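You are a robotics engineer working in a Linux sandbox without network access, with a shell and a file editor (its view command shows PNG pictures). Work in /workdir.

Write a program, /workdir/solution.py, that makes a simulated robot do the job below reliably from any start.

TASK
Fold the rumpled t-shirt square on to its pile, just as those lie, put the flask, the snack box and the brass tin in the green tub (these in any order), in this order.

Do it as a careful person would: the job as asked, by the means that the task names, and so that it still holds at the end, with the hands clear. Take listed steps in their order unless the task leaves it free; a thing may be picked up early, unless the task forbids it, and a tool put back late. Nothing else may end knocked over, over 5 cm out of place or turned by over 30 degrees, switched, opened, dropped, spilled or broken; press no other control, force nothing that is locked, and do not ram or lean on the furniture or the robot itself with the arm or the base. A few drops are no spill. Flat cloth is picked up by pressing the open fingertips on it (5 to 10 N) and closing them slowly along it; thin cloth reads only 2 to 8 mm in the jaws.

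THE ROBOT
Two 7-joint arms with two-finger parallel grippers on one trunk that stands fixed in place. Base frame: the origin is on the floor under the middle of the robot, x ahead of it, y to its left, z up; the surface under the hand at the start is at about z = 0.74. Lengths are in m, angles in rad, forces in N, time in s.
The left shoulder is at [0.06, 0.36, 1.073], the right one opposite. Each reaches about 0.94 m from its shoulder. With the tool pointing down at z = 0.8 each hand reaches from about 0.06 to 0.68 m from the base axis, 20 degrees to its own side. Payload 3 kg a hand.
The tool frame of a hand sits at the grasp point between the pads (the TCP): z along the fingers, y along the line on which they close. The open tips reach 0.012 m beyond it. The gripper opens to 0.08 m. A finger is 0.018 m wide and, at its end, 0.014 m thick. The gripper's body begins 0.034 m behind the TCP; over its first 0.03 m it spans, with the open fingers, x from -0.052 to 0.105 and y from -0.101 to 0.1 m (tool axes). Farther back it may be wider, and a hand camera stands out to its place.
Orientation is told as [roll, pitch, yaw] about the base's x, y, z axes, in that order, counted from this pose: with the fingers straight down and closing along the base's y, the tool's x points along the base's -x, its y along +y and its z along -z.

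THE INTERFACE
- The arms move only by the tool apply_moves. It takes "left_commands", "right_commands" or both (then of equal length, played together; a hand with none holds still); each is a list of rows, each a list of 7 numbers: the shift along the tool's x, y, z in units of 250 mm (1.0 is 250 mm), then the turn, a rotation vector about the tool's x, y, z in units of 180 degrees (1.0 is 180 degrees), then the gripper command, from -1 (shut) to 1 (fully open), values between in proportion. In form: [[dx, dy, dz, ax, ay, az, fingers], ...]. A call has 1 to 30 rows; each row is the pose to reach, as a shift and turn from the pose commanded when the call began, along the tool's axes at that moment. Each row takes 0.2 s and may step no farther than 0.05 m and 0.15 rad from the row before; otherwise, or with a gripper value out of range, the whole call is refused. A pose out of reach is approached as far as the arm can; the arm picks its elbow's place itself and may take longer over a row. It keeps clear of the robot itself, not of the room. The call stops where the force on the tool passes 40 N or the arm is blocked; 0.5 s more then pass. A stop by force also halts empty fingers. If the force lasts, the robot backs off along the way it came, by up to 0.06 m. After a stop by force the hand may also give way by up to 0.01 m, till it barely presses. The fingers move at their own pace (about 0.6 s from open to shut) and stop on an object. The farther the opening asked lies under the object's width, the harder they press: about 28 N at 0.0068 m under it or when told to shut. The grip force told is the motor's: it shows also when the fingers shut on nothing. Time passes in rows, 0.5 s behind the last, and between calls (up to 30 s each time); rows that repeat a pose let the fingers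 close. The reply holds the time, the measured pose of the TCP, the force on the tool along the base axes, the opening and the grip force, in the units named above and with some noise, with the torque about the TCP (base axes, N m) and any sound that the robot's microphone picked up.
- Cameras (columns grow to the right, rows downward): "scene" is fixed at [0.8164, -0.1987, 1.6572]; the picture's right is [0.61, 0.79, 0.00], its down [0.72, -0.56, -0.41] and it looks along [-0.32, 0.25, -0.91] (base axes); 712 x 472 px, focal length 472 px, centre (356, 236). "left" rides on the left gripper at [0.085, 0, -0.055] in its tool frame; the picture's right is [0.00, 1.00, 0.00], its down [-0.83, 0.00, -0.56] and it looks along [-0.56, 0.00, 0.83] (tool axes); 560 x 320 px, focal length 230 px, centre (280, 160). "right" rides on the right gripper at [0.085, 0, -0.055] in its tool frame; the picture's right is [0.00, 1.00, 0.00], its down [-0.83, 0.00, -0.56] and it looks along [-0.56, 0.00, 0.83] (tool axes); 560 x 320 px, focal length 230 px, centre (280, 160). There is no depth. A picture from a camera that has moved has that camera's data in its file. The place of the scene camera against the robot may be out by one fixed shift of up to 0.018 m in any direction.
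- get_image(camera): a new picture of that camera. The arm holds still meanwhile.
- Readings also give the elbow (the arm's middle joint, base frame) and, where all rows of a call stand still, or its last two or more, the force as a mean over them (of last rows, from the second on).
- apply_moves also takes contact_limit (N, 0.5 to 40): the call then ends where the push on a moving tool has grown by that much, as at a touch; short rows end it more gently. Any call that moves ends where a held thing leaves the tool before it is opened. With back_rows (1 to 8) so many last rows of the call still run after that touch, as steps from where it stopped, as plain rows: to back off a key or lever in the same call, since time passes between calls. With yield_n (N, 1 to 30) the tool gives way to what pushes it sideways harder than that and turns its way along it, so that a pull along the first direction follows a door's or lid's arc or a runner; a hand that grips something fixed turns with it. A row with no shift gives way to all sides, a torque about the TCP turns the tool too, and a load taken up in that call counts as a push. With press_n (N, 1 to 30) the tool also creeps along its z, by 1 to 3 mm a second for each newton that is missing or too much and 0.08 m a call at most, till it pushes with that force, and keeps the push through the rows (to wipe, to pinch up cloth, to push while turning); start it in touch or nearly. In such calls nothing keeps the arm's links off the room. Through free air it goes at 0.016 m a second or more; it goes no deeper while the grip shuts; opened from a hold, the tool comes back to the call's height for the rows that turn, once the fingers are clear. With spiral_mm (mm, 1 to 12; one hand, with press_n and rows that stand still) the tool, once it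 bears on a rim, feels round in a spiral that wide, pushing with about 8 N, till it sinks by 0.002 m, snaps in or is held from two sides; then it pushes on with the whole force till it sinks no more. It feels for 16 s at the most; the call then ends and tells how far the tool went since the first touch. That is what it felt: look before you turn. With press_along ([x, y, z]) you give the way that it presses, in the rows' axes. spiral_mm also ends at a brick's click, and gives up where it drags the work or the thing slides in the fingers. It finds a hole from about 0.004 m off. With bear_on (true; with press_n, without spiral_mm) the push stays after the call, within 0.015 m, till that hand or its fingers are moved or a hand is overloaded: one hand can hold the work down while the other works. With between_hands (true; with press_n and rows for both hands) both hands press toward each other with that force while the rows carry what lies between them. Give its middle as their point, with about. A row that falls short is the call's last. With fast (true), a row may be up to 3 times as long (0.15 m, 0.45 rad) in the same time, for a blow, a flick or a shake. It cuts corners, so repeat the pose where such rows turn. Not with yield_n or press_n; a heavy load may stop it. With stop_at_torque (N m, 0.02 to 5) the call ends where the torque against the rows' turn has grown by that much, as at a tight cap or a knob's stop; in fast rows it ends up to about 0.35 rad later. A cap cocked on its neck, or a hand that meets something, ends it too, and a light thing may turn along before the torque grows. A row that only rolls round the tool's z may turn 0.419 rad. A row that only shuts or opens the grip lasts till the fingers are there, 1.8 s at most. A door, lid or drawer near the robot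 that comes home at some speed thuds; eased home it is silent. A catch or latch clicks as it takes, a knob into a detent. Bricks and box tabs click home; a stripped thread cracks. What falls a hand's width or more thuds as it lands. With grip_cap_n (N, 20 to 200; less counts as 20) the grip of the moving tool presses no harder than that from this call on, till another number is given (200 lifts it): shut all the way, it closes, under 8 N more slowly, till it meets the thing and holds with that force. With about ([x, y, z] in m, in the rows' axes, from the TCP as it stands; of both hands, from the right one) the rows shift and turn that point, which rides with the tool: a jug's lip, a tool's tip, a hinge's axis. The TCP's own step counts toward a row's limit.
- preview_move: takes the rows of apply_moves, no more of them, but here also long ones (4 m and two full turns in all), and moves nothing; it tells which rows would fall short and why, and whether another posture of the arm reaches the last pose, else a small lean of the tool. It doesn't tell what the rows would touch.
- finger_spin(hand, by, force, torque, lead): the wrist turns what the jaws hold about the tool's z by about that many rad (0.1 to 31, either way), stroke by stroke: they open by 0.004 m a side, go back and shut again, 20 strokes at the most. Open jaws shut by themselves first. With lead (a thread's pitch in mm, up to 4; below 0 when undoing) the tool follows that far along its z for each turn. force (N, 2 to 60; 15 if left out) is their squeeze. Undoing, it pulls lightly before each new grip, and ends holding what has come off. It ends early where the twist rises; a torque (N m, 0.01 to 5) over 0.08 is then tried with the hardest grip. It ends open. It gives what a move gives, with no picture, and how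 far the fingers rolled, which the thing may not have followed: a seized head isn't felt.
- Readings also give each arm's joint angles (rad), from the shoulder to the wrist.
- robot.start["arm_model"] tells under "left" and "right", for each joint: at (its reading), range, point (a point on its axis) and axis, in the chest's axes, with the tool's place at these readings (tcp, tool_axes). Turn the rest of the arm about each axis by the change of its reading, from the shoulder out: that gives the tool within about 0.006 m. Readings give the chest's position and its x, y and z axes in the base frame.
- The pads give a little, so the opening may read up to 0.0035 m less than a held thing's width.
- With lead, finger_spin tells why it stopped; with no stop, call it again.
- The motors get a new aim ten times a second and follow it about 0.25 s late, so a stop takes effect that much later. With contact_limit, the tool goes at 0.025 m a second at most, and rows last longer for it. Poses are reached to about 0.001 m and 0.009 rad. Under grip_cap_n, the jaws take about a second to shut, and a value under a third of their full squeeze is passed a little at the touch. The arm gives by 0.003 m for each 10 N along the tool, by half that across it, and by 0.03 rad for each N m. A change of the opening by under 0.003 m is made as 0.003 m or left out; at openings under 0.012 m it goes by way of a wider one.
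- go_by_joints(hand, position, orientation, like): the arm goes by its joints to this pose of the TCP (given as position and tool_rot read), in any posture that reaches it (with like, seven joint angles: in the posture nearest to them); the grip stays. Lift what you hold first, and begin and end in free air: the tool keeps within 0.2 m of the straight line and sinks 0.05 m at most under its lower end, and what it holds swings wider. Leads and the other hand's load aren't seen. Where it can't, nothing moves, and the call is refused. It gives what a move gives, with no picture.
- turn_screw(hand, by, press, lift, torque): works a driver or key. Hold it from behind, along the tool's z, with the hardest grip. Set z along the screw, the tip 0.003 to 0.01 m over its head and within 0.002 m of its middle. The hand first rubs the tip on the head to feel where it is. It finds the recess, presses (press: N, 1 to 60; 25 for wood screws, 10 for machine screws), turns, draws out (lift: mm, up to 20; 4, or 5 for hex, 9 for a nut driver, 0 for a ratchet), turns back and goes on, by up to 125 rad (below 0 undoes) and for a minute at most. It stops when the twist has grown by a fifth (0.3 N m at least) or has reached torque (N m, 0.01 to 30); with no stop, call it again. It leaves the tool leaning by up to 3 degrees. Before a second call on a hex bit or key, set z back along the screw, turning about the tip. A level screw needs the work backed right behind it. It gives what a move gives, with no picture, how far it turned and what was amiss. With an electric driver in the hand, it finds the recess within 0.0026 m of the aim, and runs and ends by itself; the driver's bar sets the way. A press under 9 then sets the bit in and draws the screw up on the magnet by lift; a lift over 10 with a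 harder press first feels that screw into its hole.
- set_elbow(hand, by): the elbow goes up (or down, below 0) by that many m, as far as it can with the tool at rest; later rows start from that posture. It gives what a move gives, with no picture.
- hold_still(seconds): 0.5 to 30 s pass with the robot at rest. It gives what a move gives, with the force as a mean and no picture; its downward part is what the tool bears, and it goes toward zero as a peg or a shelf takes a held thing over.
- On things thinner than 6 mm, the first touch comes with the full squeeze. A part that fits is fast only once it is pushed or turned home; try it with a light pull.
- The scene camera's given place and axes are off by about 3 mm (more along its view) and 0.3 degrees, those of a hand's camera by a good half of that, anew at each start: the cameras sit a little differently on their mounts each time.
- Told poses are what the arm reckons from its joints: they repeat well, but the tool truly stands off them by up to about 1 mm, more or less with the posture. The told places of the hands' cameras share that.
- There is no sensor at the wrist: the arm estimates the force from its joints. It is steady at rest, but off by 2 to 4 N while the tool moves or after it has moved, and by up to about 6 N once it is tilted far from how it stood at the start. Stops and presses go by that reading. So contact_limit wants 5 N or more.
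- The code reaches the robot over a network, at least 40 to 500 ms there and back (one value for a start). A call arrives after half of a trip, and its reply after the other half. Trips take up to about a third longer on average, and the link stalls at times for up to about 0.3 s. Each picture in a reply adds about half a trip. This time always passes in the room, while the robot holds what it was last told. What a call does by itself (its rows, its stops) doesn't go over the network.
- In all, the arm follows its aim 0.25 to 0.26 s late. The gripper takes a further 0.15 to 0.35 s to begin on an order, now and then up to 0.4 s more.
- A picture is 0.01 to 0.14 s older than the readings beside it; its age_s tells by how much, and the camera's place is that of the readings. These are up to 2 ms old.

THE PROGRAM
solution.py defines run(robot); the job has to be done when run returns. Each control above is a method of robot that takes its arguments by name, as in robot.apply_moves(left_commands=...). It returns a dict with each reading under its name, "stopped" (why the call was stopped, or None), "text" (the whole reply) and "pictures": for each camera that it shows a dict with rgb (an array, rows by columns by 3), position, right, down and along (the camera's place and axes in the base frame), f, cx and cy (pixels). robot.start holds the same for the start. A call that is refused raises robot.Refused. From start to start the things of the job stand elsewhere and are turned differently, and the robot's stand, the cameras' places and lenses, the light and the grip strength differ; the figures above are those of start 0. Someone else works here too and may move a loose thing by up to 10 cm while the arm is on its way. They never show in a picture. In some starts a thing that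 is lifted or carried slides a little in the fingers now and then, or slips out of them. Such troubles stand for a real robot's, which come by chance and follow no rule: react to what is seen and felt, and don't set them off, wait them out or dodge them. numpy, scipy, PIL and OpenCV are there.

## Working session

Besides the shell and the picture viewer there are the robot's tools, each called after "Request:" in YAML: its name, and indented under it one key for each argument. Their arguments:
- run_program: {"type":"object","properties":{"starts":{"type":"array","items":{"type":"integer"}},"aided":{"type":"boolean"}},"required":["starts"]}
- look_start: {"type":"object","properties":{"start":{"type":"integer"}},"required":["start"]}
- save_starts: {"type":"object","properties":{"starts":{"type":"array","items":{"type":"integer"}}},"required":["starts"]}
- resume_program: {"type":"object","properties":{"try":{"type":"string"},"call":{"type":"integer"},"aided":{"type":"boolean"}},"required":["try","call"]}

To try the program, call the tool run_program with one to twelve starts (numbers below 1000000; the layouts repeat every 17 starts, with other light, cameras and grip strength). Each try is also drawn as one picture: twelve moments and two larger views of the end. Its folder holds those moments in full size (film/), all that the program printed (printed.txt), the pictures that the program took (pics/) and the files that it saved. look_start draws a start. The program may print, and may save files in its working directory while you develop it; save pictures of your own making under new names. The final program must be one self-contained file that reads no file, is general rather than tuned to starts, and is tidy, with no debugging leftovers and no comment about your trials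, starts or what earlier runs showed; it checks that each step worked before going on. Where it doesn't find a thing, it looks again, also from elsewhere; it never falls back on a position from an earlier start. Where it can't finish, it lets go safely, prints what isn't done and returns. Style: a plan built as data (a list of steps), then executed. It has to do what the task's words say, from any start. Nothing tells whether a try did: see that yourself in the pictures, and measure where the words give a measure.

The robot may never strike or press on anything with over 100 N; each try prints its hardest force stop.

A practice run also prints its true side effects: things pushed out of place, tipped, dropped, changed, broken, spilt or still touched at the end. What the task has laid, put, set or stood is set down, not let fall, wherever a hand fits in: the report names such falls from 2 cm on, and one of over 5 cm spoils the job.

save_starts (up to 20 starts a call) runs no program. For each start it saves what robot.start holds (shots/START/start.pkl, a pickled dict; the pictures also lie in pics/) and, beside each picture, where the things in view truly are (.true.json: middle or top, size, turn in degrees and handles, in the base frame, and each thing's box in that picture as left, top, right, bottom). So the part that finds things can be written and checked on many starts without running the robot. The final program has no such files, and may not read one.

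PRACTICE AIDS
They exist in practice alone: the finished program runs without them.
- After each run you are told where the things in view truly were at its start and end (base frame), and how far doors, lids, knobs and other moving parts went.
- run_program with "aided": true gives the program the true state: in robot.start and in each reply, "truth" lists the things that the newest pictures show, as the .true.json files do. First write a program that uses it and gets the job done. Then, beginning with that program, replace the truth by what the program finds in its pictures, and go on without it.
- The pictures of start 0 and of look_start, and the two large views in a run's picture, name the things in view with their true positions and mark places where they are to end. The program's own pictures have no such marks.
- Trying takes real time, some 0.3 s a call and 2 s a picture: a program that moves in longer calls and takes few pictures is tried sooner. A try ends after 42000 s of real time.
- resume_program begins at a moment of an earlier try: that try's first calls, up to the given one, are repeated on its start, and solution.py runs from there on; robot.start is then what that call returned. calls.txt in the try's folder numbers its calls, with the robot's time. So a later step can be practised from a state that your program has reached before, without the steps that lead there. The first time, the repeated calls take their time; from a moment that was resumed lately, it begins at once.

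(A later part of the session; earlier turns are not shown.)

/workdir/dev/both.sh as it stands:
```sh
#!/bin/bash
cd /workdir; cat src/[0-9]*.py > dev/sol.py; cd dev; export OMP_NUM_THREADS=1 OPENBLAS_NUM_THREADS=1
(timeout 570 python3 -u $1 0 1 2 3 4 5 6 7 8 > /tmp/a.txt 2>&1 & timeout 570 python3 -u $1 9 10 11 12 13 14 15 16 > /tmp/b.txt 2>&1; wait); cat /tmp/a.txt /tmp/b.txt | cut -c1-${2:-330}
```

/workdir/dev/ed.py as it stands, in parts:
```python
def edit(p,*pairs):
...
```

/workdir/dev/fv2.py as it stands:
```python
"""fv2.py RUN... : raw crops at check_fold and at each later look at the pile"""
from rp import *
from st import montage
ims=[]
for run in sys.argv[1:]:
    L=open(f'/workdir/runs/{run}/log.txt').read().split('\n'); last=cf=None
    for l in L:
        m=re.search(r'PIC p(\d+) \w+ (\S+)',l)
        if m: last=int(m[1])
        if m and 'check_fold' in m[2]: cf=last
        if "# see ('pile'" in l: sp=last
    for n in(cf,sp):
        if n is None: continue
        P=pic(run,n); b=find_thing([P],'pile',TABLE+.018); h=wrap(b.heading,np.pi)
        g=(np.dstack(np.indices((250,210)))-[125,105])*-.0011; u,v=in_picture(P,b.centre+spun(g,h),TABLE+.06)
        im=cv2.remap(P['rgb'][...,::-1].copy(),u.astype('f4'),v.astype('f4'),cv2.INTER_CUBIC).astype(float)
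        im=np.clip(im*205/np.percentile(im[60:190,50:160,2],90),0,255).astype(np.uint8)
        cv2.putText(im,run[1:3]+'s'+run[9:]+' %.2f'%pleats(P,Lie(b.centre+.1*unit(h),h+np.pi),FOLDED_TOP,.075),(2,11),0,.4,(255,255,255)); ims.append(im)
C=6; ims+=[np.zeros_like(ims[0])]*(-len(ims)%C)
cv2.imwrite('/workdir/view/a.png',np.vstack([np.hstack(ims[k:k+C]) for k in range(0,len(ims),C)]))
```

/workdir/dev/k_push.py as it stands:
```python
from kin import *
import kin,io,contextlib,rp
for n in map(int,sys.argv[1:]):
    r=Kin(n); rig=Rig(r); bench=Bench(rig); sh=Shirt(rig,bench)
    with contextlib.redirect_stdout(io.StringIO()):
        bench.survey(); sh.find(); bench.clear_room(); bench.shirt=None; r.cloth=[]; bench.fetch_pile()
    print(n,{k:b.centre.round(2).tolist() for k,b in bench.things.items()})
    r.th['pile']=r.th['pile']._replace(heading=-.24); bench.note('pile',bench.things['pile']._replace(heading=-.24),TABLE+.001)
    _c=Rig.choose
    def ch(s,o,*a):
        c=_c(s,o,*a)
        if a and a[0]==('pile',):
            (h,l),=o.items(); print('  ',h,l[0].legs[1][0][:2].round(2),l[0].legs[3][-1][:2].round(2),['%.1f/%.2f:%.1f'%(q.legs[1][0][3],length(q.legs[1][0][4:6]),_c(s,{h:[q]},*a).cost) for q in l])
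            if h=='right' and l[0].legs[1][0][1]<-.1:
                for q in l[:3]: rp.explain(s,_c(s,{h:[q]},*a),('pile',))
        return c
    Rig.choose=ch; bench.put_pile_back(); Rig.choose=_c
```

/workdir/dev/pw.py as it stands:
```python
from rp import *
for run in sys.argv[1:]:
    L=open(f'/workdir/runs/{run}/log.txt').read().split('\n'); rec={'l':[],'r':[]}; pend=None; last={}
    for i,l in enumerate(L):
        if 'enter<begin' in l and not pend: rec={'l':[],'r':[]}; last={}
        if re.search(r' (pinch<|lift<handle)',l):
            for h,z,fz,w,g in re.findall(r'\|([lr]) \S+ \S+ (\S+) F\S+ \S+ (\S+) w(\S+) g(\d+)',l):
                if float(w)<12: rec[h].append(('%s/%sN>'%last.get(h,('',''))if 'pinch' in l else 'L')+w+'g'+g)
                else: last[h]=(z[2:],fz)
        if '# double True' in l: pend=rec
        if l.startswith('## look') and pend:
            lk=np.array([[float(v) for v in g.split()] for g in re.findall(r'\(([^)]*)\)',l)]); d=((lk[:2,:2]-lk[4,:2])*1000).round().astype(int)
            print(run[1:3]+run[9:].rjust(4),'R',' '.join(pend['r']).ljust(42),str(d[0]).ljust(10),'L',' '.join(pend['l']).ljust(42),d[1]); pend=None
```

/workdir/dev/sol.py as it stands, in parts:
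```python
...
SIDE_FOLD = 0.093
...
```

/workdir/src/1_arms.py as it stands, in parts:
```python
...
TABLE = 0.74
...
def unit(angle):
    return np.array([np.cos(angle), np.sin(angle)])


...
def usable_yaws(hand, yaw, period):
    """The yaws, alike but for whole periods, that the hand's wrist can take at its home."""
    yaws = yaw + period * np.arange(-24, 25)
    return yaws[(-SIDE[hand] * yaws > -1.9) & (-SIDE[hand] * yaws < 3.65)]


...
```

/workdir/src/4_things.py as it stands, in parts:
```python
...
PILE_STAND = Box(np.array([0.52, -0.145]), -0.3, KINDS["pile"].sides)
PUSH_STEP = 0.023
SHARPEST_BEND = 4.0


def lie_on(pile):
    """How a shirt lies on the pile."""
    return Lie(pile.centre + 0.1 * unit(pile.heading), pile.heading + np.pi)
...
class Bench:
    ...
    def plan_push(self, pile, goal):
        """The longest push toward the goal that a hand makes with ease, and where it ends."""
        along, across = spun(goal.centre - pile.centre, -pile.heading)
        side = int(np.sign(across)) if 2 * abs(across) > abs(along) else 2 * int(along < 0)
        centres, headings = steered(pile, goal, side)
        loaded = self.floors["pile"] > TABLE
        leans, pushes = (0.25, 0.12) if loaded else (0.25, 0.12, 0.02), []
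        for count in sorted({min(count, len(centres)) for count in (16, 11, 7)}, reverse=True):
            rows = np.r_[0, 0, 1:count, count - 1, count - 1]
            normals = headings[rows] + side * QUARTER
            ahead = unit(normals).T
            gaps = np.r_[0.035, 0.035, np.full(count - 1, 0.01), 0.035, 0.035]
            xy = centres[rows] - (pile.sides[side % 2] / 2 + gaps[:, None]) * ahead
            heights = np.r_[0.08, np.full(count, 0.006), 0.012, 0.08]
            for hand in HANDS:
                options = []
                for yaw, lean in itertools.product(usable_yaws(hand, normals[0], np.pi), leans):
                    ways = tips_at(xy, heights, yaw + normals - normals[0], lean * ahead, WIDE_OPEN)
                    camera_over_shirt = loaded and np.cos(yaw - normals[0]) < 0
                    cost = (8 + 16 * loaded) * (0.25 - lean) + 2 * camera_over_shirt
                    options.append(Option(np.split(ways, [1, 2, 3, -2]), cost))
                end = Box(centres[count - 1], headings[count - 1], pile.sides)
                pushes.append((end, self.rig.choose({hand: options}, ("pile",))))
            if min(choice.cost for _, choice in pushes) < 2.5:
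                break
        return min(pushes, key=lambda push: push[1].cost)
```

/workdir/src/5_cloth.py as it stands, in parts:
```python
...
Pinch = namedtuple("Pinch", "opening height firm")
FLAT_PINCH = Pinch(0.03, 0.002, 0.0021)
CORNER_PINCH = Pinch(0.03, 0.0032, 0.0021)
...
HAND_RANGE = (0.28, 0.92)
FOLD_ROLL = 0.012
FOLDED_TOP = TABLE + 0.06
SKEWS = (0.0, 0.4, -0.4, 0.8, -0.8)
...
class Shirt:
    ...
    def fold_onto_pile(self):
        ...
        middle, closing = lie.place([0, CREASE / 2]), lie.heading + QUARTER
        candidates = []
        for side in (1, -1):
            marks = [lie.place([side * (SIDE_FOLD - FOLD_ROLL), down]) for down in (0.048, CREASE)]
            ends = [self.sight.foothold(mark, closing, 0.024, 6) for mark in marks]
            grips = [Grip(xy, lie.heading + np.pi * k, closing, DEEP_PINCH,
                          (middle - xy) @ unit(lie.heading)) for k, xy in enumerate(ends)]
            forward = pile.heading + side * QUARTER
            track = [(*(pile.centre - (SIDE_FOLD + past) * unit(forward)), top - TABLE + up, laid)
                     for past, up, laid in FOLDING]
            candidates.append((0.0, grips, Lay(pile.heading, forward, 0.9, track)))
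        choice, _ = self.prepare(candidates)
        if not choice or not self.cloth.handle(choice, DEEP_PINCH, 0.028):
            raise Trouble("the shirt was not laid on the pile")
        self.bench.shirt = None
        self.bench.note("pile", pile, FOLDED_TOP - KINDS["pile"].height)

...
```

```bash
cd /workdir/dev; python3 pw.py $(cd ../runs; ls -d 026* 027*) 2>&1 | cut -c1-170; python3 edges.py $(cd ../runs; ls -d 026* 027*) 2>&1 | cut -c1-100; df -h /workdir | tail -1
```

```text
26 154 R 755/6.3N>3.6g13 L3.2g11                    [160  17]  L 754/6.5N>3.2g6 L2.0g43                     [-165   18]
26 156 R 754/6.1N>3.7g9 L3.0g7                      [148  10]  L 754/4.8N>4.0g26 L4.0g26                    [-167   13]
26 157 R 755/6.1N>2.2g6 L2.2g6                      [127  64]  L 755/6.2N>2.6g9 L2.6g8                      [-121   39]
26 158 R 755/6.8N>3.7g5 L3.1g4                      [149   9]  L 755/5.4N>4.1g24 L3.7g24                    [-170   13]
26 159 R 755/6.1N>2.6g4 L1.6g24                     [149  46]  L 755/8.2N>3.2g6 L2.9g5                      [-148   34]
26 160 R 755/7.9N>3.4g31 L3.1g31                    [150  10]  L 755/5.5N>3.9g12 L3.9g11                    [-167    5]
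26 161 R 756/5.0N>3.4g40 L3.4g40                    [161  19]  L 755/4.5N>2.8g8 L2.4g6                      [-153   26]
26 162 R 755/5.2N>3.9g6 L3.1g4                      [160  14]  L 755/6.7N>3.6g25 L3.4g25                    [-163   12]
26 163 R 755/5.0N>2.5g4 L1.5g26                     [106  29]  L 755/8.1N>4.2g26 L4.0g26                    [-147   12]
26 164 R 755/5.9N>2.2g4 L1.9g4                      [126  74]  L 755/7.9N>4.3g8 L4.3g7                      [-152   14]
26 167 R 754/6.2N>3.6g30 L3.6g30                    [163  16]  L 755/5.7N>4.0g11 L3.6g11                    [-151   11]
26 169 R 754/5.2N>2.7g6 L2.6g5                      [145  14]  L 755/6.9N>2.6g6 L2.6g6                      [-166   32]
27 153 R 755/6.6N>3.6g8 L2.7g7                      [166  23]  L 755/4.2N>3.9g27 L4.0g28                    [-137    8]
27 155 R 754/6.9N>3.5g8 L2.7g7                      [164  22]  L 755/7.2N>3.8g26 L3.8g25                    [-155    8]
27 155 R 754/6.1N>4.1g26 L3.8g25                    [154 -36]  L 756/5.3N>4.1g6 L3.8g6                      [-118   14]
27 155 R 755/6.9N>2.7g4 L2.2g2                      [128  60]  L 755/4.0N>2.7g5 L2.4g5                      [-159   26]
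27 165 R 755/6.5N>2.3g8 L2.3g8                      [90 51]    L 755/5.7N>3.5g5 L2.0g36                     [-115   54]
27 165 R 756/5.2N>3.5g34 L3.5g35                    [151  23]  L 755/6.9N>2.3g35 L2.0g35                    [-97  29]
27 166 R 755/6.3N>3.5g10 L3.0g9                     [153  21]  L 755/6.1N>3.5g45 L3.5g45                    [-163   19]
27 166 R 755/5.4N>3.7g18 L3.5g16                    [148  34]  L 755/6.0N>3.2g45 L3.2g45                    [-158    7]
27 168 R 755/4.3N>3.3g43 L3.0g43                    [130  35]  L 755/7.3N>3.6g15 L3.3g13                    [-150   10]
27 168 R 755/6.1N>2.7g4 L1.8g43                     [104  39]  L 755/6.0N>3.6g43 L3.3g42                    [-143   14]
27 170 R 754/5.8N>2.8g5 L2.6g5                      [164  33]  L 755/6.0N>3.6g35 L3.6g35                    [-125   18]
27 171 R 755/6.1N>2.4g5 L2.2g4                      [159  24]  L 755/4.2N>3.8g6 L3.4g5                      [-125   25]
27 174 R 754/5.4N>2.7g4 L2.7g3                      [170  30]  L 755/7.2N>4.3g7 L3.9g6                      [-119   22]
27 175 R 755/4.3N>4.7g10 L4.3g9                     [142  50]  L 755/7.7N>1.9g34 755/13.9N>3.1g34 L3.1g34   [-141   11]
27 179 R 755/5.6N>3.4g5 L3.4g4                      [161  12]  L 755/5.2N>4.6g24 L4.2g24                    [-157   11]
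27 179 R 755/5.0N>3.4g7 L3.0g7                      [155  13]  L 756/7.9N>3.4g8 L3.0g7                      [-146    6]
27 181 R 755/6.1N>3.6g8 L3.1g7                      [176  30]  L 755/5.7N>4.2g24 L4.2g25                    [-146   15]
27 191 R 755/7.1N>2.7g9 L2.3g8                      [158  28]  L 753/5.9N>3.4g6 L3.0g4                      [-126   40]
26 154 L [-1, -2, -2] R [-4, -3, -2] ends -1 -4 w ('4.8', '40', '5.2', '39') own [[86, 25], [82, -10
26 156 L [-1, -1, -6] R [-3, -3, -3] ends -2 -1 w ('6.5', '25', '8.0', '5') own [[85, 23], [73, -8],
26 157 L [6, 8, 7] R [-2, -3, -4] ends -3 -4 w ('4.1', '41', '5.6', '25') own [[98, 21], [65, 1], [-
26 158 L [1, 1, -4] R [-7, -7, -8] ends 0 -9 w ('5.4', '24', '7.1', '21') own [[90, 26], [73, -2], [
26 159 L [13, 12, 8] R [-8, -8, -8] ends 5 4 w ('4.2', '24', '7.4', '17') own [[68, 45], [68, 16], [
26 160 L [-2, -2, -4] R [-9, -8, -8] ends 0 5 w ('7.3', '8', '5.2', '30') own [[98, 14], [57, 5], [1
26 161 L [-3, -3, -5] R [-2, -3, -3] ends 0 -9 w ('5.0', '36', '5.9', '26') own [[68, -6], [97, -40]
26 162 L [1, 1, -2] R [-2, -2, -1] ends 1 0 w ('6.5', '19', '6.8', '20') own [[94, 12], [74, -24], [
26 163 L [1, 0, -5] R [-3, -2, -4] ends 3 -8 w ('5.3', '16', '8.4', '18') own [[69, 60], [91, -16], 
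26 164 L [11, 7, -2] R [-3, -3, -8] ends 9 -5 w ('5.5', '4', '7.4', '17') own [[38, 47], [81, -4], [
26 167 L [1, 0, -6] R [-1, 0, -1] ends -1 -1 w ('5.0', '30', '6.8', '26') own [[87, 15], [75, -11], 
26 169 L [0, -1, -5] R [-5, -4, -5] ends 0 9 w ('5.3', '31', '6.1', '24') own [[89, 16], [71, 2], [1
27 153 L [2, 2, 0] R [-5, -5, -6] ends 1 1 w ('7.3', '7', '6.3', '20') own [[83, 18], [76, -19], [17
27 155 L [0, -2, -5] R [-4, -4, -5] ends 6 -7 w ('4.9', '23', '7.3', '18') own [[60, 40], [86, 8], [
27 165 L [0, 0, -7] R [24, 24, 21] ends 0 -1 w ('4.7', '35', '7.0', '18') own [[63, 65], [81, -97], 
27 166 L [1, 0, -3] R [-8, -8, -8] ends 3 -10 w ('5.0', '45', '5.5', '43') own [[85, 17], [84, -1], 
27 168 L [-3, -4, -6] R [8, 9, 7] ends 3 -4 w ('6.3', '7', '5.4', '38') own [[77, 3], [84, -42], [23
27 168 L [-2, -3, -6] R [30, 31, 22] ends 4 -3 w ('7.2', '5', '5.4', '39') own [[82, 14], [81, -81],
27 170 L [0, -1, -3] R [-5, -3, -3] ends 6 -1 w ('4.8', '35', '6.0', '27') own [[81, 16], [76, -9], 
27 171 L [2, 2, -2] R [0, -1, -3] ends 4 4 w ('4.0', '16', '6.7', '15') own [[81, 23], [90, -7], [19
27 174 L [-3, -2, -2] R [2, 3, 3] ends 3 3 w ('5.9', '22', '5.5', '27') own [[82, 12], [75, -31], [5
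27 175 L [3, 2, -3] R [-6, -6, -7] ends 2 -6 w ('4.7', '34', '6.2', '13') own [[84, 6], [88, -16], [
27 179 L [1, -1, -5] R [-9, -10, -10] ends -4 -9 w ('8.0', '3', '6.1', '15') own [[107, 9], [92, -20
27 181 L [0, 0, -6] R [-5, -5, -6] ends 5 -7 w ('6.2', '15', '8.1', '6') own [[75, -1], [88, -31], [
27 191 L [3, 2, 4] R [-1, -2, -4] ends 1 1 w ('4.9', '39', '5.3', '38') own [[89, 17], [59, -13], [6
/dev/vda        252G  4.1G   78G   6% /
```

```bash
cd /workdir/dev; python3 fv2.py 026_start159 026_start163 026_start164 027_start171 026_start157 027_start191 026_start162 027_start153 027_start175 2>&1 | tail -3
```

```text
(no output)
```

View /workdir/view/a.png

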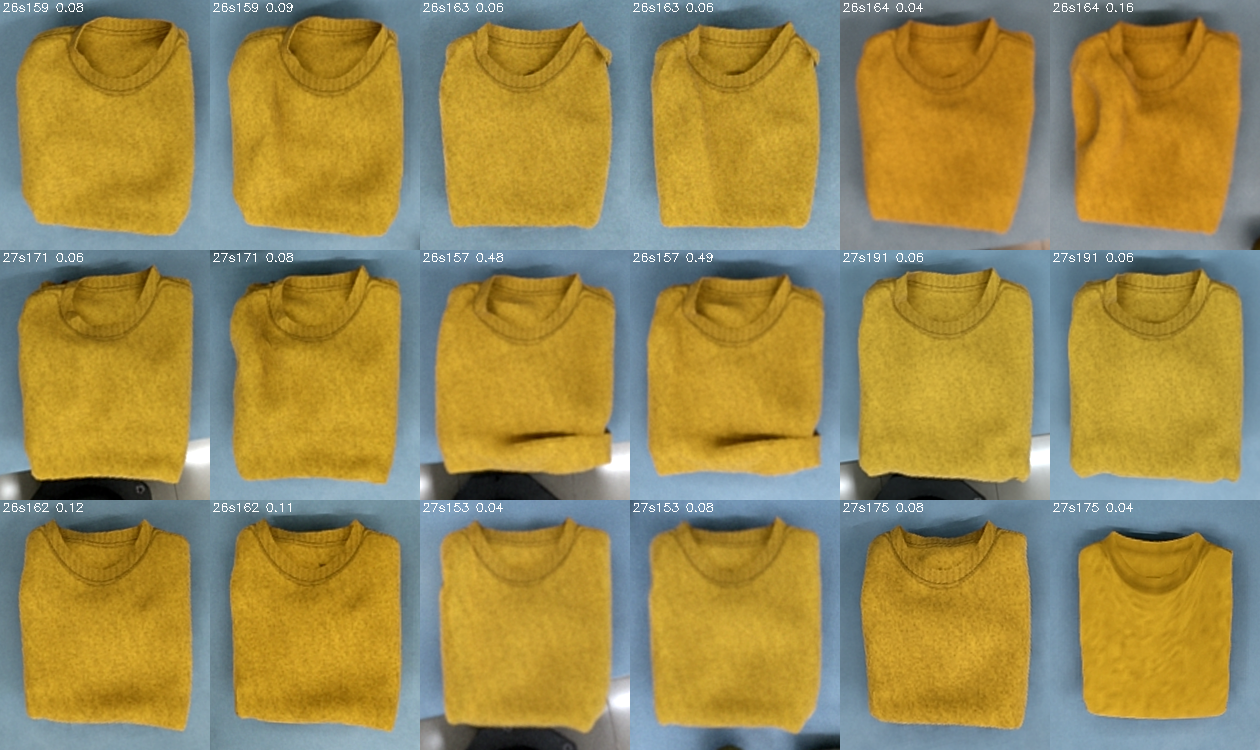

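```bash
cd /workdir; cat dev/ed.py; python3 - <<'E'
import sys; sys.path.insert(0,'dev')
from ed import edit
edit('src/5_cloth.py',
 ("FLAT_PINCH = Pinch(0.03, 0.002, 0.0021)","FLAT_PINCH = Pinch(0.038, 0.002, 0.003)"),
 ("FOLD_ROLL = 0.012\n","FOLD_ROLL, FOLD_DRAG = 0.012, 0.0025\n"),
 ("""            track = [(*(pile.centre - (SIDE_FOLD + past) * unit(forward)), top - TABLE + up, laid)
""","""            first_fold = pile.centre - (SIDE_FOLD + FOLD_DRAG) * unit(forward)
            track = [(*(first_fold - past * unit(forward)), top - TABLE + up, laid)
"""))
edit('src/4_things.py',
 ("PUSH_STEP = 0.023\n","""PUSH_STEP = 0.023
# the pushing hand's lean, the best first, and the height of its tips; it leans further back from
# a loaded pile, to spare the shirt on top
BARE_PUSHES = ((0.25, 0.006), (0.12, 0.006), (0.02, 0.006))
LOADED_PUSHES = ((0.38, 0.004), (0.25, 0.006), (0.12, 0.006))
"""),
 ("""        leans, pushes = (0.25, 0.12) if loaded else (0.25, 0.12, 0.02), []
""","""        stances, pushes = list(enumerate(LOADED_PUSHES if loaded else BARE_PUSHES)), []
"""),
 ("""            heights = np.r_[0.08, np.full(count, 0.006), 0.012, 0.08]
""",""),
 ("""                for yaw, lean in itertools.product(usable_yaws(hand, normals[0], np.pi), leans):
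""","""                yaws = usable_yaws(hand, normals[0], np.pi)
                for yaw, (rank, (lean, low)) in itertools.product(yaws, stances):
                    heights = np.r_[0.08, np.full(count, low), 0.012, 0.08]
"""),
 ("cost = (8 + 16 * loaded) * (0.25 - lean) + 2 * camera_over_shirt","cost = rank ** (1 + loaded) + 2 * camera_over_shirt"))
E
sed -n '/def plan_push/,$p' src/4_things.py; sed -i 's/if h==.right. and l\[0\].legs\[1\]\[0\]\[1\]<-.1:/if 0:/' dev/k_push.py; dev/both.sh k_push.py 260
```

```text
def edit(p,*pairs):
    p='/workdir/src/'+p if '/' not in p else p
    s=open(p).read()
    for a,b in pairs:
        if isinstance(a,tuple):
            i=s.index(a[0]); j=s.index(a[1],i) if a[1] else len(s); s=s[:i]+b+s[j:]
        else:
            assert a in s,a; s=s.replace(a,b)
    open(p,'w').write(s)
    def plan_push(self, pile, goal):
        """The longest push toward the goal that a hand makes with ease, and where it ends."""
        along, across = spun(goal.centre - pile.centre, -pile.heading)
        side = int(np.sign(across)) if 2 * abs(across) > abs(along) else 2 * int(along < 0)
        centres, headings = steered(pile, goal, side)
        loaded = self.floors["pile"] > TABLE
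        stances, pushes = list(enumerate(LOADED_PUSHES if loaded else BARE_PUSHES)), []
        for count in sorted({min(count, len(centres)) for count in (16, 11, 7)}, reverse=True):
            rows = np.r_[0, 0, 1:count, count - 1, count - 1]
            normals = headings[rows] + side * QUARTER
            ahead = unit(normals).T
            gaps = np.r_[0.035, 0.035, np.full(count - 1, 0.01), 0.035, 0.035]
            xy = centres[rows] - (pile.sides[side % 2] / 2 + gaps[:, None]) * ahead
            for hand in HANDS:
                options = []
                yaws = usable_yaws(hand, normals[0], np.pi)
                for yaw, (rank, (lean, low)) in itertools.product(yaws, stances):
                    heights = np.r_[0.08, np.full(count, low), 0.012, 0.08]
                    ways = tips_at(xy, heights, yaw + normals - normals[0], lean * ahead, WIDE_OPEN)
                    camera_over_shirt = loaded and np.cos(yaw - normals[0]) < 0
                    cost = rank ** (1 + loaded) + 2 * camera_over_shirt
                    options.append(Option(np.split(ways, [1, 2, 3, -2]), cost))
                end = Box(centres[count - 1], headings[count - 1], pile.sides)
                pushes.append((end, self.rig.choose({hand: options}, ("pile",))))
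            if min(choice.cost for _, choice in pushes) < 2.5:
                break
        return min(pushes, key=lambda push: push[1].cost)
0 {'tub': [0.9, -0.43], 'flask': [0.51, -0.94], 'snack box': [0.51, -0.77], 'brass tin': [0.63, -0.91], 'pile': [0.55, -0.15]}
   left [ 0.59 -0.02] [ 0.59 -0.36] ['-1.8/0.38:92.7', '-1.8/0.25:143.7', '-1.8/0.12:1219.2', '1.3/0.38:451.6', '1.3/0.25:1472.4', '1.3/0.12:531.8']
   right [ 0.59 -0.02] [ 0.59 -0.36] ['-1.8/0.38:172.3', '-1.8/0.25:157.1', '-1.8/0.12:133.6', '1.3/0.38:2.0', '1.3/0.25:3.0', '1.3/0.12:6.0']
    slide_pile 2.0 
   left [ 0.58 -0.34] [ 0.69 -0.55] ['-1.2/0.38:508.0', '-1.2/0.25:544.2', '-1.2/0.12:1261.1']
   right [ 0.58 -0.34] [ 0.69 -0.55] ['-1.2/0.38:0.2', '-1.2/0.25:1.2', '-1.2/0.12:4.0', '2.0/0.38:2.0', '2.0/0.25:3.0', '2.0/0.12:6.0']
    slide_pile 0.2 
1 {'tub': [0.86, -0.54], 'flask': [0.45, -0.89], 'snack box': [0.59, 0.38], 'brass tin': [0.82, 0.38], 'pile': [0.52, -0.15]}
   left [ 0.55 -0.02] [ 0.55 -0.35] ['-1.8/0.38:1177.8', '-1.8/0.25:57.4', '-1.8/0.12:116.9', '1.3/0.38:2894.4', '1.3/0.25:399.7', '1.3/0.12:515.9']
   right [ 0.55 -0.02] [ 0.55 -0.35] ['-1.8/0.38:211.6', '-1.8/0.25:198.2', '-1.8/0.12:174.4', '1.3/0.38:2.0', '1.3/0.25:3.0', '1.3/0.12:6.0']
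    slide_pile 2.0 
   left [ 0.55 -0.33] [ 0.64 -0.5 ] ['-1.2/0.38:411.0', '-1.2/0.25:427.4', '-1.2/0.12:488.3']
   right [ 0.55 -0.33] [ 0.64 -0.5 ] ['-1.2/0.38:2.3', '-1.2/0.25:1.2', '-1.2/0.12:4.0', '2.0/0.38:2.0', '2.0/0.25:3.0', '2.0/0.12:6.0']
    slide_pile 1.2 
2 {'tub': [0.81, -0.44], 'flask': [0.75, -0.67], 'snack box': [0.31, -0.94], 'brass tin': [0.46, -0.95], 'pile': [0.52, -0.14]}
   left [ 0.55 -0.01] [ 0.51 -0.36] ['-1.8/0.38:5.8', '-1.8/0.25:48.0', '-1.8/0.12:1181.3', '1.3/0.38:84.0', '1.3/0.25:137.7', '1.3/0.12:208.3']
   right [ 0.55 -0.01] [ 0.51 -0.36] ['-1.8/0.38:211.8', '-1.8/0.25:198.4', '-1.8/0.12:174.8', '1.3/0.38:2.0', '1.3/0.25:3.0', '1.3/0.12:6.0']
    slide_pile 2.0 
   left [ 0.51 -0.34] [ 0.49 -0.55] ['-1.6/0.38:1302.7', '-1.6/0.25:362.9', '-1.6/0.12:1353.4', '1.5/0.38:1977.8', '1.5/0.25:470.8', '1.5/0.12:1860.6']
   right [ 0.51 -0.34] [ 0.49 -0.55] ['-1.6/0.38:66.5', '-1.6/0.25:9.0', '-1.6/0.12:8.2', '1.5/0.38:2.0', '1.5/0.25:3.0', '1.5/0.12:6.0']
    slide_pile 2.0 
3 {'tub': [0.88, -0.47], 'flask': [0.35, -0.9], 'snack box': [0.4, 0.38], 'brass tin': [0.75, -0.69], 'pile': [0.52, -0.15]}
   left [ 0.55 -0.02] [ 0.52 -0.36] ['-1.8/0.38:7.1', '-1.8/0.25:40.3', '-1.8/0.12:95.8', '1.3/0.38:165.2', '1.3/0.25:224.3', '1.3/0.12:275.6']
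   right [ 0.55 -0.02] [ 0.52 -0.36] ['-1.8/0.38:212.1', '-1.8/0.25:198.7', '-1.8/0.12:175.0', '1.3/0.38:2.0', '1.3/0.25:3.0', '1.3/0.12:6.0']
    slide_pile 2.0 
   left [ 0.52 -0.33] [ 0.54 -0.5 ] ['-1.5/0.38:1328.6', '-1.5/0.25:316.2', '-1.5/0.12:1295.0', '1.6/0.38:1846.9', '1.6/0.25:412.0', '1.6/0.12:1694.8']
   right [ 0.52 -0.33] [ 0.54 -0.5 ] ['-1.5/0.38:10.3', '-1.5/0.25:4.9', '-1.5/0.12:5.3', '1.6/0.38:2.0', '1.6/0.25:3.0', '1.6/0.12:6.0']
    slide_pile 2.0 
4 {'tub': [0.72, 0.42], 'flask': [0.5, 0.41], 'snack box': [0.5, -0.84], 'brass tin': [0.82, -0.35], 'pile': [0.57, -0.15]}
   left [ 0.6  -0.02] [ 0.62 -0.36] ['-1.8/0.38:119.1', '-1.8/0.25:152.4', '-1.8/0.12:200.2', '1.3/0.38:449.4', '1.3/0.25:441.7', '1.3/0.12:469.3']
   right [ 0.6  -0.02] [ 0.62 -0.36] ['-1.8/0.38:152.4', '-1.8/0.25:137.6', '-1.8/0.12:114.2', '1.3/0.38:2.0', '1.3/0.25:3.0', '1.3/0.12:6.0']
    slide_pile 2.0 
   left [ 0.62 -0.33] [ 0.7  -0.45] ['-1.2/0.38:383.4', '-1.2/0.25:1231.1', '-1.2/0.12:475.7']
   right [ 0.62 -0.33] [ 0.7  -0.45] ['-1.2/0.38:0.2', '-1.2/0.25:1.5', '-1.2/0.12:4.0', '2.0/0.38:2.0', '2.0/0.25:3.0', '2.0/0.12:6.0']
    slide_pile 0.2 
5 {'tub': [0.8, -0.44], 'flask': [0.75, -0.68], 'snack box': [0.65, 0.43], 'brass tin': [0.82, 0.43], 'pile': [0.52, -0.14]}
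   left [ 0.55 -0.01] [ 0.5  -0.35] ['-1.8/0.38:2.4', '-1.8/0.25:1175.8', '-1.8/0.12:68.7', '1.3/0.38:26.0', '1.3/0.25:1224.2', '1.3/0.12:248.2']
   right [ 0.55 -0.01] [ 0.5  -0.35] ['-1.8/0.38:212.2', '-1.8/0.25:198.9', '-1.8/0.12:175.4', '1.3/0.38:2.0', '1.3/0.25:3.0', '1.3/0.12:6.0']
    slide_pile 2.0 
   left [ 0.51 -0.32] [ 0.49 -0.45] ['-1.6/0.38:1294.9', '-1.6/0.25:181.2', '-1.6/0.12:1269.2', '1.5/0.38:262.2', '1.5/0.25:346.1', '1.5/0.12:1375.6']
   right [ 0.51 -0.32] [ 0.49 -0.45] ['-1.6/0.38:83.8', '-1.6/0.25:19.1', '-1.6/0.12:9.5', '1.5/0.38:2.0', '1.5/0.25:3.0', '1.5/0.12:6.0']
    slide_pile 2.0 
6 {'tub': [0.83, -0.45], 'flask': [0.74, -0.71], 'snack box': [0.31, -0.99], 'brass tin': [0.48, -0.99], 'pile': [0.52, -0.14]}
   left [ 0.55 -0.01] [ 0.51 -0.36] ['-1.8/0.38:5.6', '-1.8/0.25:49.6', '-1.8/0.12:77.5', '1.3/0.38:81.0', '1.3/0.25:132.1', '1.3/0.12:206.4']
   right [ 0.55 -0.01] [ 0.51 -0.36] ['-1.8/0.38:211.0', '-1.8/0.25:197.6', '-1.8/0.12:174.0', '1.3/0.38:2.0', '1.3/0.25:3.0', '1.3/0.12:6.0']
    slide_pile 2.0 
   left [ 0.51 -0.33] [ 0.49 -0.6 ] ['-1.6/0.38:1317.1', '-1.6/0.25:436.8', '-1.6/0.12:1331.2', '1.5/0.38:2009.8', '1.5/0.25:553.9', '1.5/0.12:635.8']
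   right [ 0.51 -0.33] [ 0.49 -0.6 ] ['-1.6/0.38:66.3', '-1.6/0.25:9.0', '-1.6/0.12:8.2', '1.5/0.38:2.0', '1.5/0.25:3.0', '1.5/0.12:6.0']
    slide_pile 2.0 
7 {'tub': [0.78, -0.45], 'flask': [0.72, -0.73], 'snack box': [0.26, -1.0], 'brass tin': [0.63, -0.85], 'pile': [0.52, -0.14]}
   left [ 0.55 -0.01] [ 0.49 -0.36] ['-1.8/0.38:4.6', '-1.8/0.25:34.0', '-1.8/0.12:91.8', '1.3/0.38:25.0', '1.3/0.25:130.7', '1.3/0.12:204.3']
   right [ 0.55 -0.01] [ 0.49 -0.36] ['-1.8/0.38:212.8', '-1.8/0.25:199.5', '-1.8/0.12:176.0', '1.3/0.38:2.0', '1.3/0.25:3.0', '1.3/0.12:6.0']
    slide_pile 2.0 
   left [ 0.49 -0.34] [ 0.44 -0.6 ] ['-1.7/0.38:1307.4', '-1.7/0.25:423.2', '-1.7/0.12:470.0', '1.4/0.38:2102.0', '1.4/0.25:546.4', '1.4/0.12:589.3']
   right [ 0.49 -0.34] [ 0.44 -0.6 ] ['-1.7/0.38:116.3', '-1.7/0.25:54.4', '-1.7/0.12:11.9', '1.4/0.38:2.0', '1.4/0.25:3.0', '1.4/0.12:6.0']
    slide_pile 2.0 
8 {'tub': [0.77, -0.46], 'flask': [0.73, -0.72], 'snack box': [0.26, -0.9], 'brass tin': [0.61, -0.9], 'pile': [0.52, -0.14]}
   left [ 0.55 -0.01] [ 0.48 -0.36] ['-1.8/0.38:1.9', '-1.8/0.25:8.5', '-1.8/0.12:45.7', '1.3/0.38:10.8', '1.3/0.25:95.4', '1.3/0.12:163.3']
   right [ 0.55 -0.01] [ 0.48 -0.36] ['-1.8/0.38:211.8', '-1.8/0.25:198.5', '-1.8/0.12:175.0', '1.3/0.38:2.0', '1.3/0.25:3.0', '1.3/0.12:6.0']
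    slide_pile 1.9 
   left [ 0.49 -0.33] [ 0.44 -0.5 ] ['-1.8/0.38:193.7', '-1.8/0.25:1294.4', '-1.8/0.12:272.9', '1.4/0.38:332.5', '1.4/0.25:1906.8', '1.4/0.12:420.1']
   right [ 0.49 -0.33] [ 0.44 -0.5 ] ['-1.8/0.38:143.2', '-1.8/0.25:85.1', '-1.8/0.12:34.3', '1.4/0.38:2.0', '1.4/0.25:3.0', '1.4/0.12:6.0']
    slide_pile 2.0 
9 {'tub': [0.81, -0.6], 'flask': [0.8, -0.38], 'snack box': [0.3, -1.05], 'brass tin': [0.69, -0.78], 'pile': [0.52, -0.14]}
   left [ 0.55 -0.01] [ 0.51 -0.37] ['-1.8/0.38:13.5', '-1.8/0.25:45.0', '-1.8/0.12:93.5', '1.3/0.38:168.7', '1.3/0.25:180.8', '1.3/0.12:1844.8']
   right [ 0.55 -0.01] [ 0.51 -0.37] ['-1.8/0.38:212.8', '-1.8/0.25:199.5', '-1.8/0.12:175.8', '1.3/0.38:2.0', '1.3/0.25:3.0', '1.3/0.12:6.0']
    slide_pile 2.0 
   left [ 0.51 -0.34] [ 0.49 -0.65] ['-1.6/0.38:521.6', '-1.6/0.25:534.9', '-1.6/0.12:1293.4', '1.5/0.38:632.4', '1.5/0.25:633.6', '1.5/0.12:2012.2']
   right [ 0.51 -0.34] [ 0.49 -0.65] ['-1.6/0.38:55.8', '-1.6/0.25:8.4', '-1.6/0.12:7.4', '1.5/0.38:2.0', '1.5/0.25:3.0', '1.5/0.12:6.0']
    slide_pile 2.0 
10 {'tub': [0.87, -0.52], 'flask': [0.36, -0.94], 'snack box': [0.73, -0.7], 'brass tin': [0.81, -0.34], 'pile': [0.52, -0.14]}
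   left [ 0.55 -0.01] [ 0.52 -0.35] ['-1.8/0.38:6.5', '-1.8/0.25:39.6', '-1.8/0.12:85.7', '1.3/0.38:150.8', '1.3/0.25:215.5', '1.3/0.12:270.1']
   right [ 0.55 -0.01] [ 0.52 -0.35] ['-1.8/0.38:212.2', '-1.8/0.25:198.8', '-1.8/0.12:175.1', '1.3/0.38:2.0', '1.3/0.25:3.0', '1.3/0.12:6.0']
    slide_pile 2.0 
   left [ 0.52 -0.33] [ 0.54 -0.55] ['-1.5/0.38:1509.9', '-1.5/0.25:385.3', '-1.5/0.12:424.9', '1.6/0.38:2015.1', '1.6/0.25:495.1', '1.6/0.12:2077.5']
   right [ 0.52 -0.33] [ 0.54 -0.55] ['-1.5/0.38:12.0', '-1.5/0.25:5.2', '-1.5/0.12:4.2', '1.6/0.38:2.0', '1.6/0.25:3.0', '1.6/0.12:6.0']
    slide_pile 2.0 
11 {'tub': [0.86, -0.61], 'flask': [0.41, -0.99], 'snack box': [0.41, -0.69], 'brass tin': [0.81, -0.42], 'pile': [0.52, -0.15]}
   left [ 0.55 -0.02] [ 0.54 -0.36] ['-1.8/0.38:1169.9', '-1.8/0.25:90.9', '-1.8/0.12:1192.3', '1.3/0.38:1230.0', '1.3/0.25:374.5', '1.3/0.12:1370.8']
   right [ 0.55 -0.02] [ 0.54 -0.36] ['-1.8/0.38:209.5', '-1.8/0.25:196.1', '-1.8/0.12:172.5', '1.3/0.38:2.0', '1.3/0.25:3.0', '1.3/0.12:6.0']
    slide_pile 2.0 
   left [ 0.54 -0.34] [ 0.59 -0.6 ] ['-1.4/0.38:496.4', '-1.4/0.25:515.4', '-1.4/0.12:561.5', '1.7/0.38:620.7', '1.7/0.25:647.8', '1.7/0.12:643.5']
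   right [ 0.54 -0.34] [ 0.59 -0.6 ] ['-1.4/0.38:6.1', '-1.4/0.25:1.3', '-1.4/0.12:4.2', '1.7/0.38:2.0', '1.7/0.25:3.0', '1.7/0.12:6.0']
    slide_pile 1.3 
12 {'tub': [0.82, -0.45], 'flask': [0.75, -0.7], 'snack box': [0.47, -0.99], 'brass tin': [0.31, -0.99], 'pile': [0.52, -0.14]}
   left [ 0.55 -0.01] [ 0.51 -0.36] ['-1.8/0.38:5.6', '-1.8/0.25:49.9', '-1.8/0.12:77.7', '1.3/0.38:80.3', '1.3/0.25:130.4', '1.3/0.12:1230.8']
   right [ 0.55 -0.01] [ 0.51 -0.36] ['-1.8/0.38:211.3', '-1.8/0.25:197.9', '-1.8/0.12:174.3', '1.3/0.38:2.0', '1.3/0.25:3.0', '1.3/0.12:6.0']
    slide_pile 2.0 
   left [ 0.51 -0.33] [ 0.49 -0.6 ] ['-1.6/0.38:1319.7', '-1.6/0.25:436.7', '-1.6/0.12:1336.8', '1.5/0.38:2027.0', '1.5/0.25:554.3', '1.5/0.12:636.7']
   right [ 0.51 -0.33] [ 0.49 -0.6 ] ['-1.6/0.38:66.3', '-1.6/0.25:9.0', '-1.6/0.12:8.2', '1.5/0.38:2.0', '1.5/0.25:3.0', '1.5/0.12:6.0']
    slide_pile 2.0 
13 {'tub': [0.83, -0.44], 'flask': [0.74, -0.7], 'snack box': [0.31, -0.9], 'brass tin': [0.7, 0.38], 'pile': [0.52, -0.14]}
   left [ 0.55 -0.01] [ 0.5  -0.35] ['-1.8/0.38:3.8', '-1.8/0.25:1177.1', '-1.8/0.12:64.6', '1.3/0.38:51.3', '1.3/0.25:1317.4', '1.3/0.12:230.9']
   right [ 0.55 -0.01] [ 0.5  -0.35] ['-1.8/0.38:212.8', '-1.8/0.25:199.6', '-1.8/0.12:176.0', '1.3/0.38:2.0', '1.3/0.25:3.0', '1.3/0.12:6.0']
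    slide_pile 2.0 
   left [ 0.51 -0.33] [ 0.49 -0.5 ] ['-1.6/0.38:238.7', '-1.6/0.25:1513.7', '-1.6/0.12:309.2', '1.5/0.38:376.8', '1.5/0.25:403.0', '1.5/0.12:434.5']
   right [ 0.51 -0.33] [ 0.49 -0.5 ] ['-1.6/0.38:76.0', '-1.6/0.25:9.5', '-1.6/0.12:8.9', '1.5/0.38:2.0', '1.5/0.25:3.0', '1.5/0.12:6.0']
    slide_pile 2.0 
14 {'tub': [0.84, -0.43], 'flask': [0.78, -0.66], 'snack box': [0.36, -0.88], 'brass tin': [0.73, 0.38], 'pile': [0.52, -0.15]}
   left [ 0.55 -0.02] [ 0.52 -0.36] ['-1.8/0.38:7.2', '-1.8/0.25:40.5', '-1.8/0.12:91.2', '1.3/0.38:165.4', '1.3/0.25:224.4', '1.3/0.12:275.7']
   right [ 0.55 -0.02] [ 0.52 -0.36] ['-1.8/0.38:211.6', '-1.8/0.25:198.2', '-1.8/0.12:174.6', '1.3/0.38:2.0', '1.3/0.25:3.0', '1.3/0.12:6.0']
    slide_pile 2.0 
   left [ 0.52 -0.33] [ 0.54 -0.5 ] ['-1.5/0.38:1337.1', '-1.5/0.25:316.1', '-1.5/0.12:1298.8', '1.6/0.38:1870.8', '1.6/0.25:411.8', '1.6/0.12:1708.1']
   right [ 0.52 -0.33] [ 0.54 -0.5 ] ['-1.5/0.38:10.1', '-1.5/0.25:4.9', '-1.5/0.12:5.3', '1.6/0.38:2.0', '1.6/0.25:3.0', '1.6/0.12:6.0']
    slide_pile 2.0 
15 {'tub': [0.84, -0.42], 'flask': [0.76, -0.69], 'snack box': [0.67, -0.55], 'brass tin': [0.31, -1.03], 'pile': [0.52, -0.14]}
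   left [ 0.55 -0.01] [ 0.51 -0.36] ['-1.8/0.38:7.5', '-1.8/0.25:39.3', '-1.8/0.12:1185.5', '1.3/0.38:110.9', '1.3/0.25:177.5', '1.3/0.12:234.2']
   right [ 0.55 -0.01] [ 0.51 -0.36] ['-1.8/0.38:211.0', '-1.8/0.25:197.7', '-1.8/0.12:174.1', '1.3/0.38:2.0', '1.3/0.25:3.0', '1.3/0.12:6.0']
    slide_pile 2.0 
   left [ 0.51 -0.34] [ 0.49 -0.65] ['-1.6/0.38:486.0', '-1.6/0.25:518.8', '-1.6/0.12:1301.4', '1.5/0.38:610.6', '1.5/0.25:625.9', '1.5/0.12:2095.8']
   right [ 0.51 -0.34] [ 0.49 -0.65] ['-1.6/0.38:57.0', '-1.6/0.25:8.5', '-1.6/0.12:7.6', '1.5/0.38:2.0', '1.5/0.25:3.0', '1.5/0.12:6.0']
    slide_pile 2.0 
16 {'tub': [0.87, -0.45], 'flask': [0.47, 0.43], 'snack box': [0.66, 0.43], 'brass tin': [0.82, 0.41], 'pile': [0.52, -0.15]}
   left [ 0.55 -0.01] [ 0.54 -0.35] ['-1.8/0.38:1178.7', '-1.8/0.25:55.0', '-1.8/0.12:1194.9', '1.3/0.38:2022.2', '1.3/0.25:343.1', '1.3/0.12:1799.4']
   right [ 0.55 -0.01] [ 0.54 -0.35] ['-1.8/0.38:211.6', '-1.8/0.25:198.2', '-1.8/0.12:174.6', '1.3/0.38:2.0', '1.3/0.25:3.0', '1.3/0.12:6.0']
    slide_pile 2.0 
   left [ 0.54 -0.33] [ 0.59 -0.45] ['-1.3/0.38:1517.1', '-1.3/0.25:285.2', '-1.3/0.12:1307.1', '1.8/0.38:1333.9', '1.8/0.25:386.7', '1.8/0.12:459.2']
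   right [ 0.54 -0.33] [ 0.59 -0.45] ['-1.3/0.38:4.6', '-1.3/0.25:1.4', '-1.3/0.12:4.0', '1.8/0.38:2.0', '1.8/0.25:3.0', '1.8/0.12:6.0']
    slide_pile 1.4 
```

```bash
cd /workdir; for r in 026_start154 026_start162 027_start153 027_start191; do grep -A60 "## STEP fold_onto_pile" runs/$r/log.txt | grep -E "lay<handle" | head -1 | cut -c1-170; grep -B3 "## STEP fold_onto_pile" runs/$r/log.txt | grep "see ('pile" ; done; cat dev/k_all.py; cat dev/k_cloth.py | head -40
```

```text
  # see ('pile', [0.497, -0.147], np.float64(-0.17))
  # see ('pile', [0.513, -0.144], np.float64(-0.23))
  # see ('pile', [0.54, -0.146], np.float64(-0.21))
  # see ('pile', [0.542, -0.147], np.float64(-0.12))
from kin import *
import kin,io,contextlib
for n in map(int,sys.argv[1:]):
    r=Kin(n); t=time.time(); rig=Rig(r); bench=Bench(rig); sh=Shirt(rig,bench); o=io.StringIO()
    with contextlib.redirect_stdout(o):
      try:
        bench.survey(); sh.find(); bench.clear_room(); o.truncate(0); o.seek(0); near=bench.low[0]; t0=r.t
        sh.look(); sh.hang_and_spread(); e=max(.41,near+.045)-.02
        def see(c): r.cloth=c; bench.shirt=Box(np.vstack(c).mean(0),0,(.4,.4)); sh.look()
        see([np.array([[e,.22],[e+.28,.1],[e+.17,-.1],[e+.22,-.22],[e,-.24]])]); print(sh.spread_by_hem(np.array([[e,.22],[e+.28,.1]])))
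        see([np.array([[e,.14],[e+.32,.14],[e+.32,-.17],[e,-.17]])]); print(sh.spread_by_hem(np.array([[e+.32,.14],[e+.32,-.17]])))
        H=[[HALF_WIDTH, LENGTH], [-HALF_WIDTH, LENGTH]]
        for neck,h in(([e+.41,-.02],np.pi),([max(.76,near+.42)-.39,-.02],0)):
            see(flat(neck,h)); L=sh.sight.fit(FLAT)[0]; print('| flip',sh.spread_by_hem(L.place(H),True)); see(flat(neck,h)); print(sh.double(L))
        bench.shirt=Box(np.array([.58,.12]),0,(.5,.22)); r.cloth=[]; bench.fetch_pile(); p=bench.things['pile']
        print(p.centre.round(2),round(p.heading,2))
        for sg in(1,):
            bench.note('pile',p); see(doubled([max(.56,near+.2),PILE_STAND.centre[1]+.165],sg*QUARTER)); print('|')
            try: sh.fold_onto_pile()
            except Trouble as e: print('TROUBLE')
        r.cloth=[]; print('| off'); sh.take_off_pile()
        r.cloth=[]; bench.shirt=None; bench.note('pile',p,TABLE+.001); bench.put_pile_back(); print((bench.things['pile'].centre-bench.homes['pile'].centre).round(3))
      except Trouble as e: print('TROUBLE',e)
    print(n,'near %.2f'%near,' '.join(o.getvalue().replace('spread_by_','').replace('fold_onto_','').replace('True','').replace('hang_and_spread','hang').replace('slide_pile','P').split()),'t=%.0f cpu %.0f'%(r.t-t0,time.time()-t))
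from kin import *
import kin,io,contextlib
def diag(end,y,kind):
    # crease from sleeve(+side) at left to other hem corner / other sleeve at right
    a=np.array([.235,.095]); b=np.array([-.15,.40]) if kind==0 else a*[-1,1]
    for sgn in(1,-1):
        a2,b2=a*[sgn,1],b*[sgn,1]; h=QUARTER+wrap(-QUARTER-bearing(a2-b2))
        l=Lie([0,0,h,0,9]); m=np.array([end,y])-l.spread((a2+b2)/2); l=Lie([*m,h,np.pi,m[0]-end])
        if kind==0 or l.beyond(l.spread([0,.4]))<0: return l
for n in map(int,sys.argv[1:]):
    r=Kin(n); t=time.time(); rig=Rig(r); bench=Bench(rig); sh=Shirt(rig,bench); o=io.StringIO()
    with contextlib.redirect_stdout(o):
      try:
        bench.survey(); sh.take_in(bench.overview); bench.clear_room(); o.truncate(0); o.seek(0); near=bench.low[0]; t0=r.t
        sh.look(); x=max(.52,near+.12); r.script=[[np.array([[x,.21],[x+.04,0],[x+.05,-.15],[x,-.22],[x-.05,-.15],[x-.04,0]])]]
        print(sh.draw_out(sh.sight.tips())); sh.look(); r.script=[polys(diag(max(.4,near+.04),-.04,0))]; print(sh.spread_by_ends())
        for kind in(0,1):
            r.cloth=polys(diag(max(.4,near+.04),-.04,kind)); sh.look(); f,c=sh.sight.fit(); print('%.2f'%c.match,sh.spread_by_side(c))
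        r.cloth=polys(Lie([max(.38,near+.03)+.19,0,-QUARTER+.28,0,9])); sh.look(); f,c=sh.sight.fit(); print('%.2f'%f.match)
        print(sh.spread_by_side(f,True))
        r.script=[[Box(STRIP_MIDDLE,QUARTER,(.42,.186)).rim()]]; print(sh.fold_sides(f)); sh.look()
        bench.slide_pile(PILE_STAND,.025); sh.look(); print(sh.fold_onto_pile(sh.sight.extent(),STRIP_MIDDLE+[0,.2]))
      except Trouble as e: print('TROUBLE',e)
    print(n,' '.join(o.getvalue().replace('spread_by_','').replace('fold_','').replace('True','').replace('<module>','P').split()),'t=%.0f cpu %.0f'%(r.t-t0,time.time()-t))
```

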